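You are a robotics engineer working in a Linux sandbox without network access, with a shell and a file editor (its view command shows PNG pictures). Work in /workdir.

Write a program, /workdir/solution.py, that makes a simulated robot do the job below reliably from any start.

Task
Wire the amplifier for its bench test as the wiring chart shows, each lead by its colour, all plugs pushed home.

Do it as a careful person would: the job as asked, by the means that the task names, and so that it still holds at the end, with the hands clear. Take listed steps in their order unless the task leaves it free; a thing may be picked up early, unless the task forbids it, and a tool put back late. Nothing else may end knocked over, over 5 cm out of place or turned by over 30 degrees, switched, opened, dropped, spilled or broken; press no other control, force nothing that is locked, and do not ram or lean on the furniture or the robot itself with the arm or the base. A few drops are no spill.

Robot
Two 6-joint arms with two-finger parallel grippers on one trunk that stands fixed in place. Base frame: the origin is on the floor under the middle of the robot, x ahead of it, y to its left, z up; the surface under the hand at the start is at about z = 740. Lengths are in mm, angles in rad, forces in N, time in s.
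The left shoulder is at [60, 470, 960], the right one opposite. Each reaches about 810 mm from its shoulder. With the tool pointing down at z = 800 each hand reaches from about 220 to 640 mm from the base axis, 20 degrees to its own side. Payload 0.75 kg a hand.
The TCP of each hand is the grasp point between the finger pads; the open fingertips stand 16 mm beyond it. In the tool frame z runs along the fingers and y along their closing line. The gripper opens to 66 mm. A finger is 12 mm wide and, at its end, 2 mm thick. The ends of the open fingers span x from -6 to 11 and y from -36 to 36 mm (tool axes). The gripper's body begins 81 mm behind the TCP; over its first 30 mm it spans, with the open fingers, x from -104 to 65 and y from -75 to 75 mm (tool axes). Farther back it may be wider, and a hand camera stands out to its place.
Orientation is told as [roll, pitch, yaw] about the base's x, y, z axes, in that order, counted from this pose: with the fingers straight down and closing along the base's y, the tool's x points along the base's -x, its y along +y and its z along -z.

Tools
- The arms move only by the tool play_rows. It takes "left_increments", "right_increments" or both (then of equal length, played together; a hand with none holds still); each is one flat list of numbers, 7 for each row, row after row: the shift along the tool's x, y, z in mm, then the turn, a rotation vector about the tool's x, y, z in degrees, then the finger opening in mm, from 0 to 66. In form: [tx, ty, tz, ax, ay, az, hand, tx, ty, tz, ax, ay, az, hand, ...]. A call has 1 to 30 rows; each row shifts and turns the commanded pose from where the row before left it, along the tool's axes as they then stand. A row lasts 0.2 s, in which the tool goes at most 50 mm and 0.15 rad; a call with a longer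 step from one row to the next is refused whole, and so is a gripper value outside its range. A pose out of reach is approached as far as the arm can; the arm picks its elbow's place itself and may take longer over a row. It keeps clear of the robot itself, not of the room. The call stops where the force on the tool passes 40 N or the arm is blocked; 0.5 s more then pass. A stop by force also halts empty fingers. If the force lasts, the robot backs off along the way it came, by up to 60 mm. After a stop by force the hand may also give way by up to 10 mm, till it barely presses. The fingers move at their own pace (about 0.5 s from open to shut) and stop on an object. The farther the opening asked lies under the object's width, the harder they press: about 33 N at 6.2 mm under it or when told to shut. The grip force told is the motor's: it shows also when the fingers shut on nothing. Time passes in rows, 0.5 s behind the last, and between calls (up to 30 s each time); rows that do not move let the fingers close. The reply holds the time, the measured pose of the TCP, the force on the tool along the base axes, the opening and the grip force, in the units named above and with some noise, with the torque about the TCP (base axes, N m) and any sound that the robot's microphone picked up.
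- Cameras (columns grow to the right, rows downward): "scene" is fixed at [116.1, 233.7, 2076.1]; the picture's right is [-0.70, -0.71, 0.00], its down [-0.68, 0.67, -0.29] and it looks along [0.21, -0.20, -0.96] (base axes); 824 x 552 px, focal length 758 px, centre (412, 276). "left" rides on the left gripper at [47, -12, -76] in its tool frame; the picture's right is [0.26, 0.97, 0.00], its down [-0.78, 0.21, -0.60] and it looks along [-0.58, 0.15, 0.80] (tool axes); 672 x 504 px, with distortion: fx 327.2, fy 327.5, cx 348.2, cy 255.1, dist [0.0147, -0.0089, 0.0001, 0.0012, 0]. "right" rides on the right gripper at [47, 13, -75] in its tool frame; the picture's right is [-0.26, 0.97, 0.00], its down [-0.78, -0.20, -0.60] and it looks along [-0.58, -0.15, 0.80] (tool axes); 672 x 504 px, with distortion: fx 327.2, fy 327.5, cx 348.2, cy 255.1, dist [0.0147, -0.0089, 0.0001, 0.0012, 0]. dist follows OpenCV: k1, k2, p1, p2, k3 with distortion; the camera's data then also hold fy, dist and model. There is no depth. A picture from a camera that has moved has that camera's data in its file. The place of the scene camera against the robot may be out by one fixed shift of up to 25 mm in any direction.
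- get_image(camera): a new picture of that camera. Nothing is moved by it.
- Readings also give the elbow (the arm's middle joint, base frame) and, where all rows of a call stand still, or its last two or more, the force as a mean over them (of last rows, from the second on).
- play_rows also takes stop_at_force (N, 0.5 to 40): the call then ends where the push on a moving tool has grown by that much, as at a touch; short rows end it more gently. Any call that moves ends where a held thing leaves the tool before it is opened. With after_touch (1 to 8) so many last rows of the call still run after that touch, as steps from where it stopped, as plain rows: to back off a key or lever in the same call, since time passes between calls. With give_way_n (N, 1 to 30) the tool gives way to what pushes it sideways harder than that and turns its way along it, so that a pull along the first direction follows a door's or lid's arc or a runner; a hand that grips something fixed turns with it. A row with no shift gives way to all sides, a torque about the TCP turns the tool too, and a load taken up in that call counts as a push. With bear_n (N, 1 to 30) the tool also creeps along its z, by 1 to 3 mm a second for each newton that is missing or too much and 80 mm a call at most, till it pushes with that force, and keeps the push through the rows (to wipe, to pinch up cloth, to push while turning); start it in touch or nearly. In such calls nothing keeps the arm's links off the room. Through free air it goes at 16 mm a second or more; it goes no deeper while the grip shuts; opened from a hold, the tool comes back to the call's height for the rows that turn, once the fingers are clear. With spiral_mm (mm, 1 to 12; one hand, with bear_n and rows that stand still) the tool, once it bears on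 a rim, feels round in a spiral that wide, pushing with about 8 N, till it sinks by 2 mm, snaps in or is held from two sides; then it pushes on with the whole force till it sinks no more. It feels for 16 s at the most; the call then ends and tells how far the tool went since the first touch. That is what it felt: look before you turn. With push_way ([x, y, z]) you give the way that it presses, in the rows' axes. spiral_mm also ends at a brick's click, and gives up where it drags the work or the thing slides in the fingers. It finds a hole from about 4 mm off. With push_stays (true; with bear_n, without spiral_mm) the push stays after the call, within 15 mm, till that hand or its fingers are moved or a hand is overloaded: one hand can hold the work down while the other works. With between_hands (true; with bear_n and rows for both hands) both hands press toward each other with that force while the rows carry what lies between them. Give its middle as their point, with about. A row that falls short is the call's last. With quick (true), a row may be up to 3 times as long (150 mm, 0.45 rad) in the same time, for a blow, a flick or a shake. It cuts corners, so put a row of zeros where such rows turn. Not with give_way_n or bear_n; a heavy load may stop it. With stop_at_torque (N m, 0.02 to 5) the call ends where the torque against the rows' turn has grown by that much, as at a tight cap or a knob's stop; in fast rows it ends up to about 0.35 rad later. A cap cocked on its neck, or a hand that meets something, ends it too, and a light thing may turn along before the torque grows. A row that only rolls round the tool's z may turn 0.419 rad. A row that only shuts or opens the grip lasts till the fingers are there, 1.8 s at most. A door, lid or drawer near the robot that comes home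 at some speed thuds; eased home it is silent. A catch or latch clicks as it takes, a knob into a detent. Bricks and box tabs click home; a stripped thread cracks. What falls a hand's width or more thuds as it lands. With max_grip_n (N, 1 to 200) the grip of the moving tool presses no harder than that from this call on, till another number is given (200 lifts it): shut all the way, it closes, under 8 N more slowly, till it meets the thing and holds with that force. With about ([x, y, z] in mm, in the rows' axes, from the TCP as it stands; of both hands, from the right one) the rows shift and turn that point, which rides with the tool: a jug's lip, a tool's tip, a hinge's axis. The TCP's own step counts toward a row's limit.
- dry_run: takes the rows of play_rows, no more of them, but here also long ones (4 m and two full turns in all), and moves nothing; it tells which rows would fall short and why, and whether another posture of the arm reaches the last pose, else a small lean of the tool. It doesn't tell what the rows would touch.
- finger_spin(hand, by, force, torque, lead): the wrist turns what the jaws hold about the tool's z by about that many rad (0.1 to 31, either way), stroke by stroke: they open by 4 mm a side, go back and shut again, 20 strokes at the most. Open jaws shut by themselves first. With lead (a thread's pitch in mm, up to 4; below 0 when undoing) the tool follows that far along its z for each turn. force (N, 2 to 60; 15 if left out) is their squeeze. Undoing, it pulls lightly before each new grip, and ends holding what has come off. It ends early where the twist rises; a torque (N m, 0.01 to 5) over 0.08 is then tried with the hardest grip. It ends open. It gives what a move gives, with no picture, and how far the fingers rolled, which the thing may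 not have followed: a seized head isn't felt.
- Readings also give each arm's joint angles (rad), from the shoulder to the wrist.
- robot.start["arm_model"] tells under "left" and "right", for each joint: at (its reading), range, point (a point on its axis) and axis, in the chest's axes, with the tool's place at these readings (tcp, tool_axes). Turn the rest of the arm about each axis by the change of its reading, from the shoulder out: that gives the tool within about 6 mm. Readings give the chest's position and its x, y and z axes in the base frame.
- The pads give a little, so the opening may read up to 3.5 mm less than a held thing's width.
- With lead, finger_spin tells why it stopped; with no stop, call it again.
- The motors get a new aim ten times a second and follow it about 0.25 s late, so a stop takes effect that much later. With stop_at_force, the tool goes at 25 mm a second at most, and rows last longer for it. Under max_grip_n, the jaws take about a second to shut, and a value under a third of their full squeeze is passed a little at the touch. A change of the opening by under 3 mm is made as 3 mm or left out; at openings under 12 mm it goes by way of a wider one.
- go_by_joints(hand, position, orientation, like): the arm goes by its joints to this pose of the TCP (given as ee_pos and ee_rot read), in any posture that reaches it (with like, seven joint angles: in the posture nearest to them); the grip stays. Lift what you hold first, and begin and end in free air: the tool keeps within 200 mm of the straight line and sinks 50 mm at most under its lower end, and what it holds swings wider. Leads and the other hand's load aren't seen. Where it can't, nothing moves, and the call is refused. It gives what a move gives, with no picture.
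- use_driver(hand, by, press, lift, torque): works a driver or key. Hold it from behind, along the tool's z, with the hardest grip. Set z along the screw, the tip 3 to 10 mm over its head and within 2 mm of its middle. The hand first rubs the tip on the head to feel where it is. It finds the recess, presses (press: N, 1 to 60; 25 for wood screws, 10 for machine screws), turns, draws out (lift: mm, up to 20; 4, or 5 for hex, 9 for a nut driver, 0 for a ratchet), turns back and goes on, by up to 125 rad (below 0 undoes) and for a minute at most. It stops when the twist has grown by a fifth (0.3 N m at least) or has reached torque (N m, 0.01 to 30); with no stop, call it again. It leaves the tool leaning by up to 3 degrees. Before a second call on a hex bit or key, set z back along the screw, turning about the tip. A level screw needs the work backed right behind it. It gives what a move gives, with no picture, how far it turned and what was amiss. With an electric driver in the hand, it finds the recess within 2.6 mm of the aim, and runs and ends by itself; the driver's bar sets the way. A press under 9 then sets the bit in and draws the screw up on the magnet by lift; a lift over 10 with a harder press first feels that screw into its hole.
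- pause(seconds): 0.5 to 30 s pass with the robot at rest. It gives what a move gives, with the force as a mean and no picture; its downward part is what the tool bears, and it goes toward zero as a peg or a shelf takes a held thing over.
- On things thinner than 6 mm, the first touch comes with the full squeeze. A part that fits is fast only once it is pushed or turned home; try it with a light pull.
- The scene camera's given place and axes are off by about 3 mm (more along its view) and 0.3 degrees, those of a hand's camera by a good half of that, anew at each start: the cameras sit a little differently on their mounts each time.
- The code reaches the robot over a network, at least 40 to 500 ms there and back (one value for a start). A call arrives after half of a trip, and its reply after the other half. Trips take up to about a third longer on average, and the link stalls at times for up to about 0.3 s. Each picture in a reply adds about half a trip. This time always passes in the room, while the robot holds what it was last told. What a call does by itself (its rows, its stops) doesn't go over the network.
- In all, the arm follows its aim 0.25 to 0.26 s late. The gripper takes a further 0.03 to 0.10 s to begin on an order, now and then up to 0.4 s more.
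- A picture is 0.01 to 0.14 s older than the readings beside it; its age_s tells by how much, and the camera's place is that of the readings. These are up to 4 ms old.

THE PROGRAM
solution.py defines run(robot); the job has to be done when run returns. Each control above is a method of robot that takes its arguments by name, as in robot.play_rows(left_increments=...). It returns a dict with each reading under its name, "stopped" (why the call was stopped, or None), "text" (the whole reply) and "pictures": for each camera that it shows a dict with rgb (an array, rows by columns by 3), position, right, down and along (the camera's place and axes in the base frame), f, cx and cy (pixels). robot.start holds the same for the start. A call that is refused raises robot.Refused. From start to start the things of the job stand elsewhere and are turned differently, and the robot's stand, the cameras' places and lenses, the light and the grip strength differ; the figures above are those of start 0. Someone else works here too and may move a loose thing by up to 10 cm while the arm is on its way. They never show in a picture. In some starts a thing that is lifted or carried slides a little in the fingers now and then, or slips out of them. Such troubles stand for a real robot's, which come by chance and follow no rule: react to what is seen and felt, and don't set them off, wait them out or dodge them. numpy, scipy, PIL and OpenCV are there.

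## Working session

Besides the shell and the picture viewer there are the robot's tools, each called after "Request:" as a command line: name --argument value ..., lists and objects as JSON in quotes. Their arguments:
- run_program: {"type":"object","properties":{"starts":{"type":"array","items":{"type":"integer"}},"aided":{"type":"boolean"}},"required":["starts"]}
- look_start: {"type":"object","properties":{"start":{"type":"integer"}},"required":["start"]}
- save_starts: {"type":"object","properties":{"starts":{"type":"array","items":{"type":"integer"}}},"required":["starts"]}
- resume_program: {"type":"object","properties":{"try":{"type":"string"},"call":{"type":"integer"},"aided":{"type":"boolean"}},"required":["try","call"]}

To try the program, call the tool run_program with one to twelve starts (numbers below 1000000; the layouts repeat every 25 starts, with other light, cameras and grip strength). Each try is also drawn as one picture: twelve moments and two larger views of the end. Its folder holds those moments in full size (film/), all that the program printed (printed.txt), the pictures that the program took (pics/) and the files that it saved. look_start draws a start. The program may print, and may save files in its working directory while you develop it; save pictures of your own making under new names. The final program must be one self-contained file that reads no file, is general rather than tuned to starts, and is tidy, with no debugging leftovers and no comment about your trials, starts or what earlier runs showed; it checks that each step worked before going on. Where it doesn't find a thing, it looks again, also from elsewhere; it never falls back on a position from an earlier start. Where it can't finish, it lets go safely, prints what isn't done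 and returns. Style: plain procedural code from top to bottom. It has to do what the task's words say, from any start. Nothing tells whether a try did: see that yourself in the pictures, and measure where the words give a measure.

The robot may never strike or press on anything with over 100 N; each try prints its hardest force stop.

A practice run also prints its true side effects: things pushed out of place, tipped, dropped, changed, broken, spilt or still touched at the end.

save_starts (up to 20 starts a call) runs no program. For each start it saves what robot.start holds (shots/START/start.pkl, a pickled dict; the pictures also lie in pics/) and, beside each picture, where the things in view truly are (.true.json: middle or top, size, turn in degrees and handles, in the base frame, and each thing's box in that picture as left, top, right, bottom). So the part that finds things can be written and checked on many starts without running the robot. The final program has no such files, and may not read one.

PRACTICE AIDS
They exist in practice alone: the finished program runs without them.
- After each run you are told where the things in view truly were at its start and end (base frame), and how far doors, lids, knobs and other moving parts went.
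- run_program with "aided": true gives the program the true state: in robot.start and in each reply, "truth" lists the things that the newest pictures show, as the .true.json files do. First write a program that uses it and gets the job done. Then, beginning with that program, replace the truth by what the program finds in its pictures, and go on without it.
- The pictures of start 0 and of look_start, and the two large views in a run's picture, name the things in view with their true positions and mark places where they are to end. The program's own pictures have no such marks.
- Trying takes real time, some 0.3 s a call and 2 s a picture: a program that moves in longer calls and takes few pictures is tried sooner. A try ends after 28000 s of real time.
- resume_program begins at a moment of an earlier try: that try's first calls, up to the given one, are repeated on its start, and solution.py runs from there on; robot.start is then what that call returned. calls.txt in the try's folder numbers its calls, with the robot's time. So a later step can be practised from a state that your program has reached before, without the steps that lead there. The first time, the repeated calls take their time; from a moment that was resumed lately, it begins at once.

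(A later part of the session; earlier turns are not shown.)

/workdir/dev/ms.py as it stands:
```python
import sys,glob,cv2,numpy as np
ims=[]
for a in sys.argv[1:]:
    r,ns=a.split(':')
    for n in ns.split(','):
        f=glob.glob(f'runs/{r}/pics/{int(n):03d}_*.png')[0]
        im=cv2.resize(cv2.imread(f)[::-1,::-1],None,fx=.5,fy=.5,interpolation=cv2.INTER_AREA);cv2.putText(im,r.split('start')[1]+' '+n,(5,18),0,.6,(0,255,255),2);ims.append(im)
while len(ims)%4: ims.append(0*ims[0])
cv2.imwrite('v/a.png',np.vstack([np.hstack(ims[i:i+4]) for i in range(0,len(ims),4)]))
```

```bash
cd /workdir; for s in 750016 750018 750022 750023 750012; do echo == $s; grep go_by runs/040_start$s/calls.txt | tr '\n' ';'; echo; ls runs/040_start$s/pics/*.png | sed 's/.*\///; s/.png//; s/_left/l/; s/_right/r/' | tr '\n' ' '; echo; done; cat dev/pv.py
```

```text
== 750016
1 1.1 s go_by_joints;3 3.9 s go_by_joints;
000l 000r 000_scene 006l 008l 011l 013l 016l 018l 022r 025r 027r 030r 032r 035r 037r 040r 042r 046l 049l 051l 055r 058r 061r 079l 081l 084l 087l 094l 100l 123l 125l 129r 132r 149l 152r 156l 159l 165l 171l 192l 195r 198r 201r 216l 220r 223l 226l 233l 238l 261r 263r 265r 268r 284r 287r 289r 292r 298r 304r 326r 328r 330r 333r 340r 345r 369r 371r 373r 376r 383r 388r 414r 416r 418r 420r 424r 437r 439r 442r 445r 451r 456r 475r 477r 479r 482r 486r 488r 490r 493r 495r 497r 499r 502l 505r 507r 511r 526r 528r 530r 534r 547r 549r 551r 554r 560r 566r 585l 587l 589l 593l 599l 604l 627r 630l 633r 636r 649r 652l 656r 659r 665r 670r 692l 694l 697r 699r 
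== 750018
1 1.3 s go_by_joints;3 4.6 s go_by_joints;192 286.6 s go_by_joints;200 302.6 s go_by_joints;
000l 000r 000_scene 006l 008l 011l 013l 016l 018l 022r 025r 027r 030r 032r 035r 037r 040r 042r 046l 049l 051l 055r 059l 062l 069l 075l 099l 103r 107l 110l 117l 123l 145l 148l 150l 153l 160l 166l 187r 190l 193l 196l 202l 208l 235r 239l 242r 244r 247r 249r 252l 255l 271r 274l 276l 279l 286l 291l 312r 315r 317r 320r 326r 331r 358r 360r 362r 365r 371r 377r 403r 405r 407r 410r 416r 422r 440r 443r 445r 448r 454r 459r 478l 480l 482l 485l 492l 497l 518r 521l 523l 526l 541r 544l 547r 550r 556r 562r 581l 583l 586r 589r 
== 750022
1 1.2 s go_by_joints;3 3.9 s go_by_joints;
000l 000r 000_scene 006l 008l 011l 013l 016l 018l 022r 025r 027r 030r 032r 035r 037r 040r 042r 046l 049l 051l 055r 059l 062l 069l 075l 099r 103l 107r 110r 117r 123r 147l 150r 153r 156r 172l 175r 179l 182l 189l 194l 217r 220r 222r 225r 231r 237r 257r 259r 261r 265r 271r 276r 301r 303r 305r 308r 315r 320r 347r 350r 352r 355r 361r 367r 384r 387r 389r 391r 394r 400r 409r 411r 413r 415r 417r 420r 434r 436r 438r 441r 448r 453r 472l 475r 478l 481l 487l 493l 513r 517l 520r 523r 526r 532r 538r 560l 563r 566r 568r 
== 750023
1 1.1 s go_by_joints;3 3.4 s go_by_joints;285 362.3 s go_by_joints;293 376.3 s go_by_joints;
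000l 000r 000_scene 006l 008l 011l 013l 016l 018l 022r 025r 027r 030r 032r 035r 037r 039r 042r 046l 048l 052r 054r 057r 061r 068r 074r 105r 107r 110r 113r 120r 127r 156r 158r 160r 164r 170r 176r 196r 198r 200r 203r 210r 216r 239l 241l 243l 246l 253l 258l 283r 286l 288l 291l 298l 303l 335r 339l 342r 344r 346r 348r 350r 354l 356l 358l 361l 376r 378r 381r 384r 397r 399r 402r 405r 411r 416r 437l 440r 443r 446r 450r 453r 467l 471r 474l 477l 483l 488l 508r 510r 512r 515r 529r 531r 533r 536r 542r 547r 569l 572r 575l 579r 582r 596l 598l 600l 603l 610l 615l 635r 638l 642r 645r 658r 661l 664r 667r 674r 679r 701l 704r 706r 709r 
== 750012
1 1.2 s go_by_joints;3 4.4 s go_by_joints;
000l 000r 000_scene 006l 008l 011l 014l 016l 019l 023r 025r 028r 030r 033r 035r 038r 040r 043r 047l 049l 052l 054l 058r 062r 082l 085l 087l 091l 098l 104l 128l 130l 134r 138l 141l 158l 160l 163l 166l 172l 178l 202r 204r 207r 210r 224r 226r 228r 232r 238r 243r 270r 273l 277r 279r 281r 284r 300r 302r 305r 308r 314r 319r 347l 350r 352r 355r 370l 372l 375l 378l 384l 389l 410r 412r 414r 418r 431r 434l 438r 441r 454r 456r 459r 462r 468r 473r 491r 493r 495r 498r 504r 510r 527r 529r 531r 533r 536r 543r 551r 553r 555r 557r 560r 574r 576r 578r 581r 587r 592r 611l 613l 615l 618l 624l 630l 652r 654r 656r 659r 666r 671r 691l 693l 697r 699r 
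import sys,glob,cv2,numpy as np
d=sys.argv[1]; lo,hi=map(int,sys.argv[2].split('-')); out=sys.argv[3]; sc=float(sys.argv[4]) if len(sys.argv)>4 else .6
ims=[]
for f in sorted(glob.glob(f'runs/{d}/pics/*.png')):
    n=f.split('/')[-1]
    if lo<=int(n[:3])<=hi and 'scene' not in n:
        im=cv2.resize(cv2.imread(f)[::-1,::-1],None,fx=sc,fy=sc,interpolation=cv2.INTER_AREA)
        cv2.putText(im,n,(5,18),0,.6,(0,255,255),2); ims.append(im)
c=4 if sc<=.6 else 3
while len(ims)%c: ims.append(0*ims[0])
cv2.imwrite(out,np.vstack([np.hstack(ims[i:i+c]) for i in range(0,len(ims),c)]))
```

```bash
cd /workdir; python3 dev/ms.py 040_start750016:475,477,479,482,486,488,490,493,495,497,505,507 040_start750022:391,394,400,409 040_start750012:533,536,543,551; cp v/a.png v/b1.png; python3 dev/ms.py 040_start750018:196,202,208,235,239,242,244,247 040_start750023:291,298,303,335,339,342,344,346; cp v/a.png v/b2.png
```

```text
(no output)
```

View /workdir/v/b1.png

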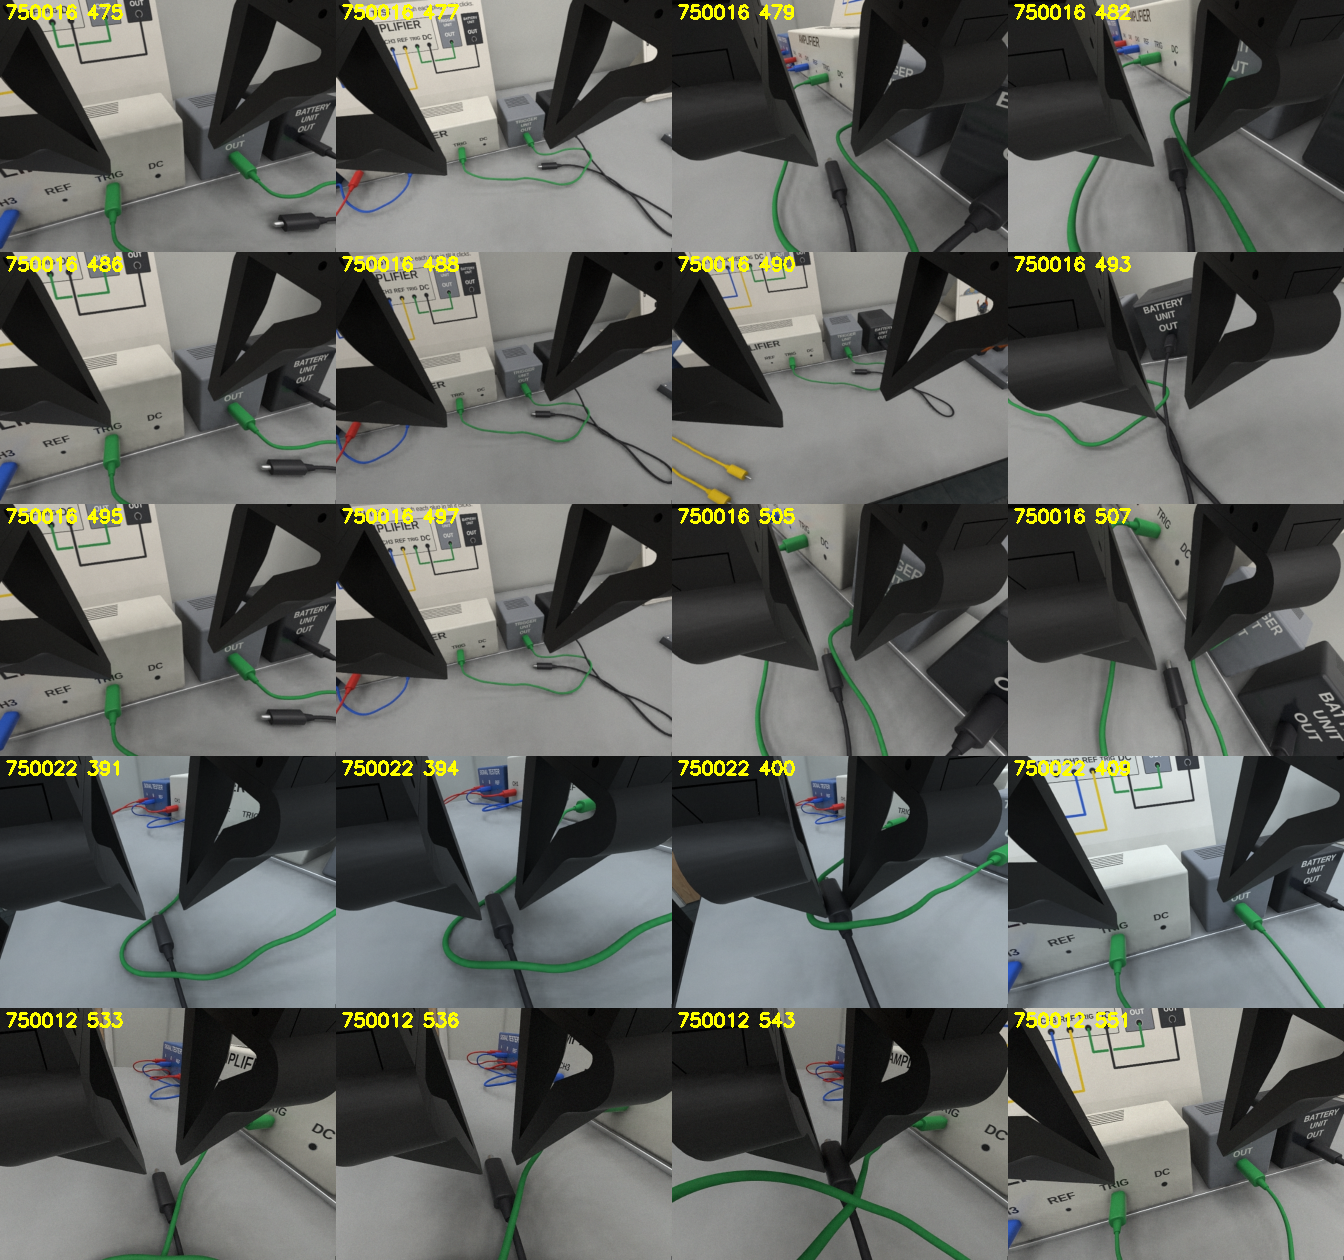

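View /workdir/v/b2.png

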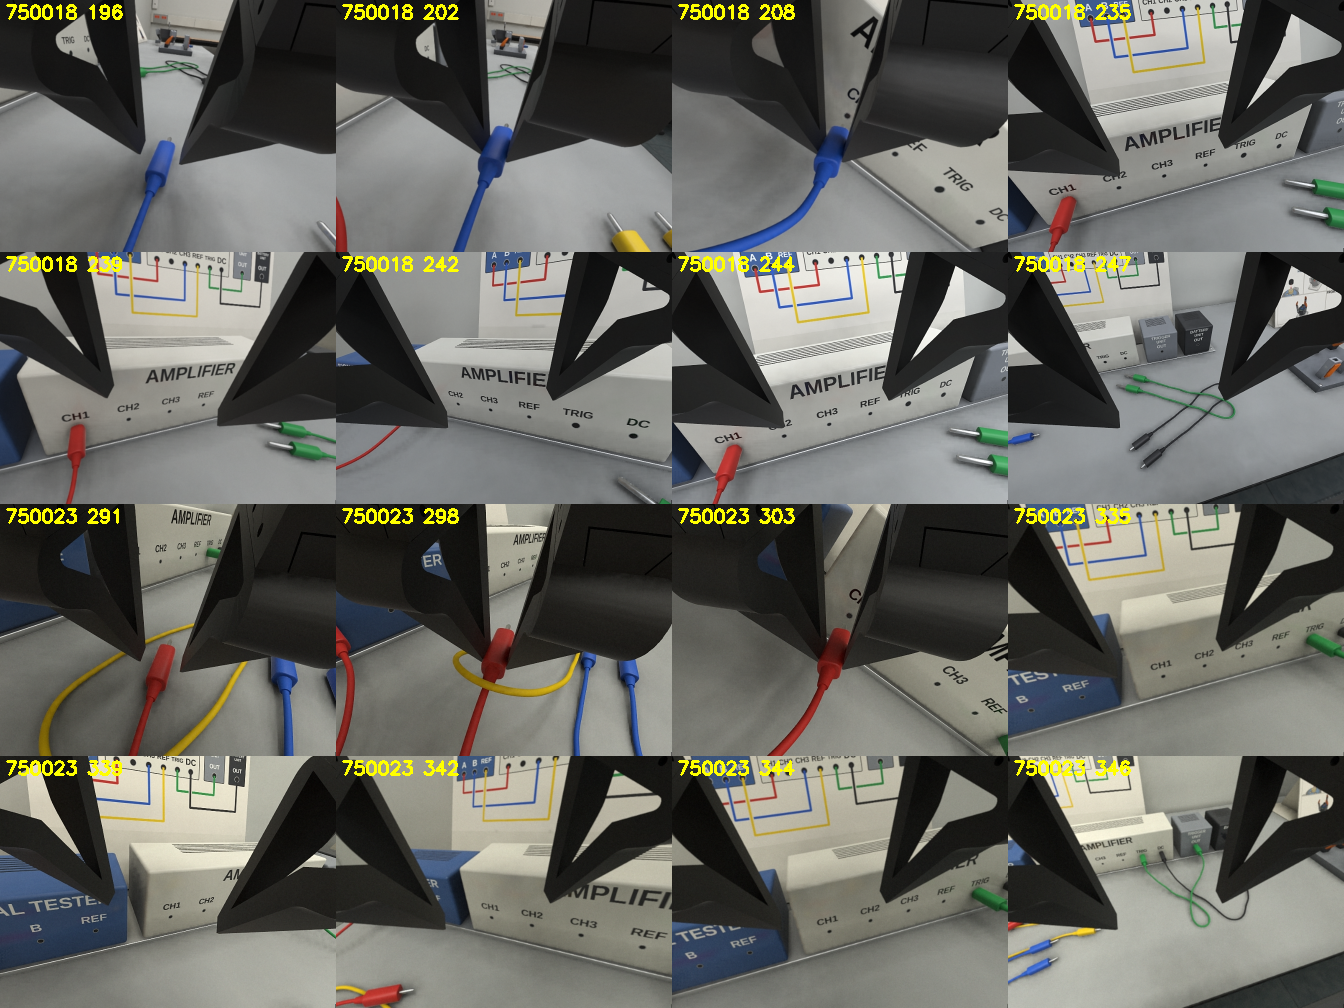

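```bash
cd /workdir; cmp solution.py bak/final_d.py && cmp solution.py runs/040_start750010/solution.py && echo same; python3 -m py_compile solution.py && echo compiles; grep -nE "open\(|pickle|imread|imwrite|truth|DEV|np\.load|np\.save" solution.py; head -12 solution.py; for d in runs/038_* runs/039_* runs/040_*; do n=$(grep -vc "All ten plugs are home" $d/printed.txt); [ $n -gt 0 ] && { echo "== $d"; grep -v "All ten" $d/printed.txt | cut -c1-110; }; done; grep -l "All ten plugs are home" runs/03[89]_*/printed.txt runs/040_*/printed.txt | wc -l
```

```text
same
compiles
"""Wire the amplifier for its bench test.

The lettering on the boxes tells where the rig stands and how far each arm's readings are off.
Each plug is then found on the table, gripped by its body, measured in the fingers and pushed
into its socket till it snaps. Lengths are in mm and angles in rad, unless degrees are named.
"""
import itertools
import re

import cv2
import numpy as np
from scipy.optimize import least_squares
== runs/038_start171
the fingers didn't close on the red plug alone
== runs/038_start405
something is in the fingers' way at the blue plug
== runs/038_start900005
the fingers didn't close on the red plug alone
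== runs/039_start502
the black plug isn't seen in the fingers
the black plug isn't where it was
== runs/039_start508
stopped in row 2 (right hand): the force on the tool passed its limit at 40 N (the readings are from after the
== runs/040_start750012
the black plug isn't seen in the fingers
== runs/040_start750016
the black plug isn't where it was
the black plug isn't where it was
== runs/040_start750018
stopped in row 2 (left hand): the force on the tool passed its limit at 40 N (the readings are from after the 
== runs/040_start750022
the black plug isn't seen in the fingers
== runs/040_start750023
stopped in row 2 (left hand): the force on the tool passed its limit at 40 N (the readings are from after the 
36
```

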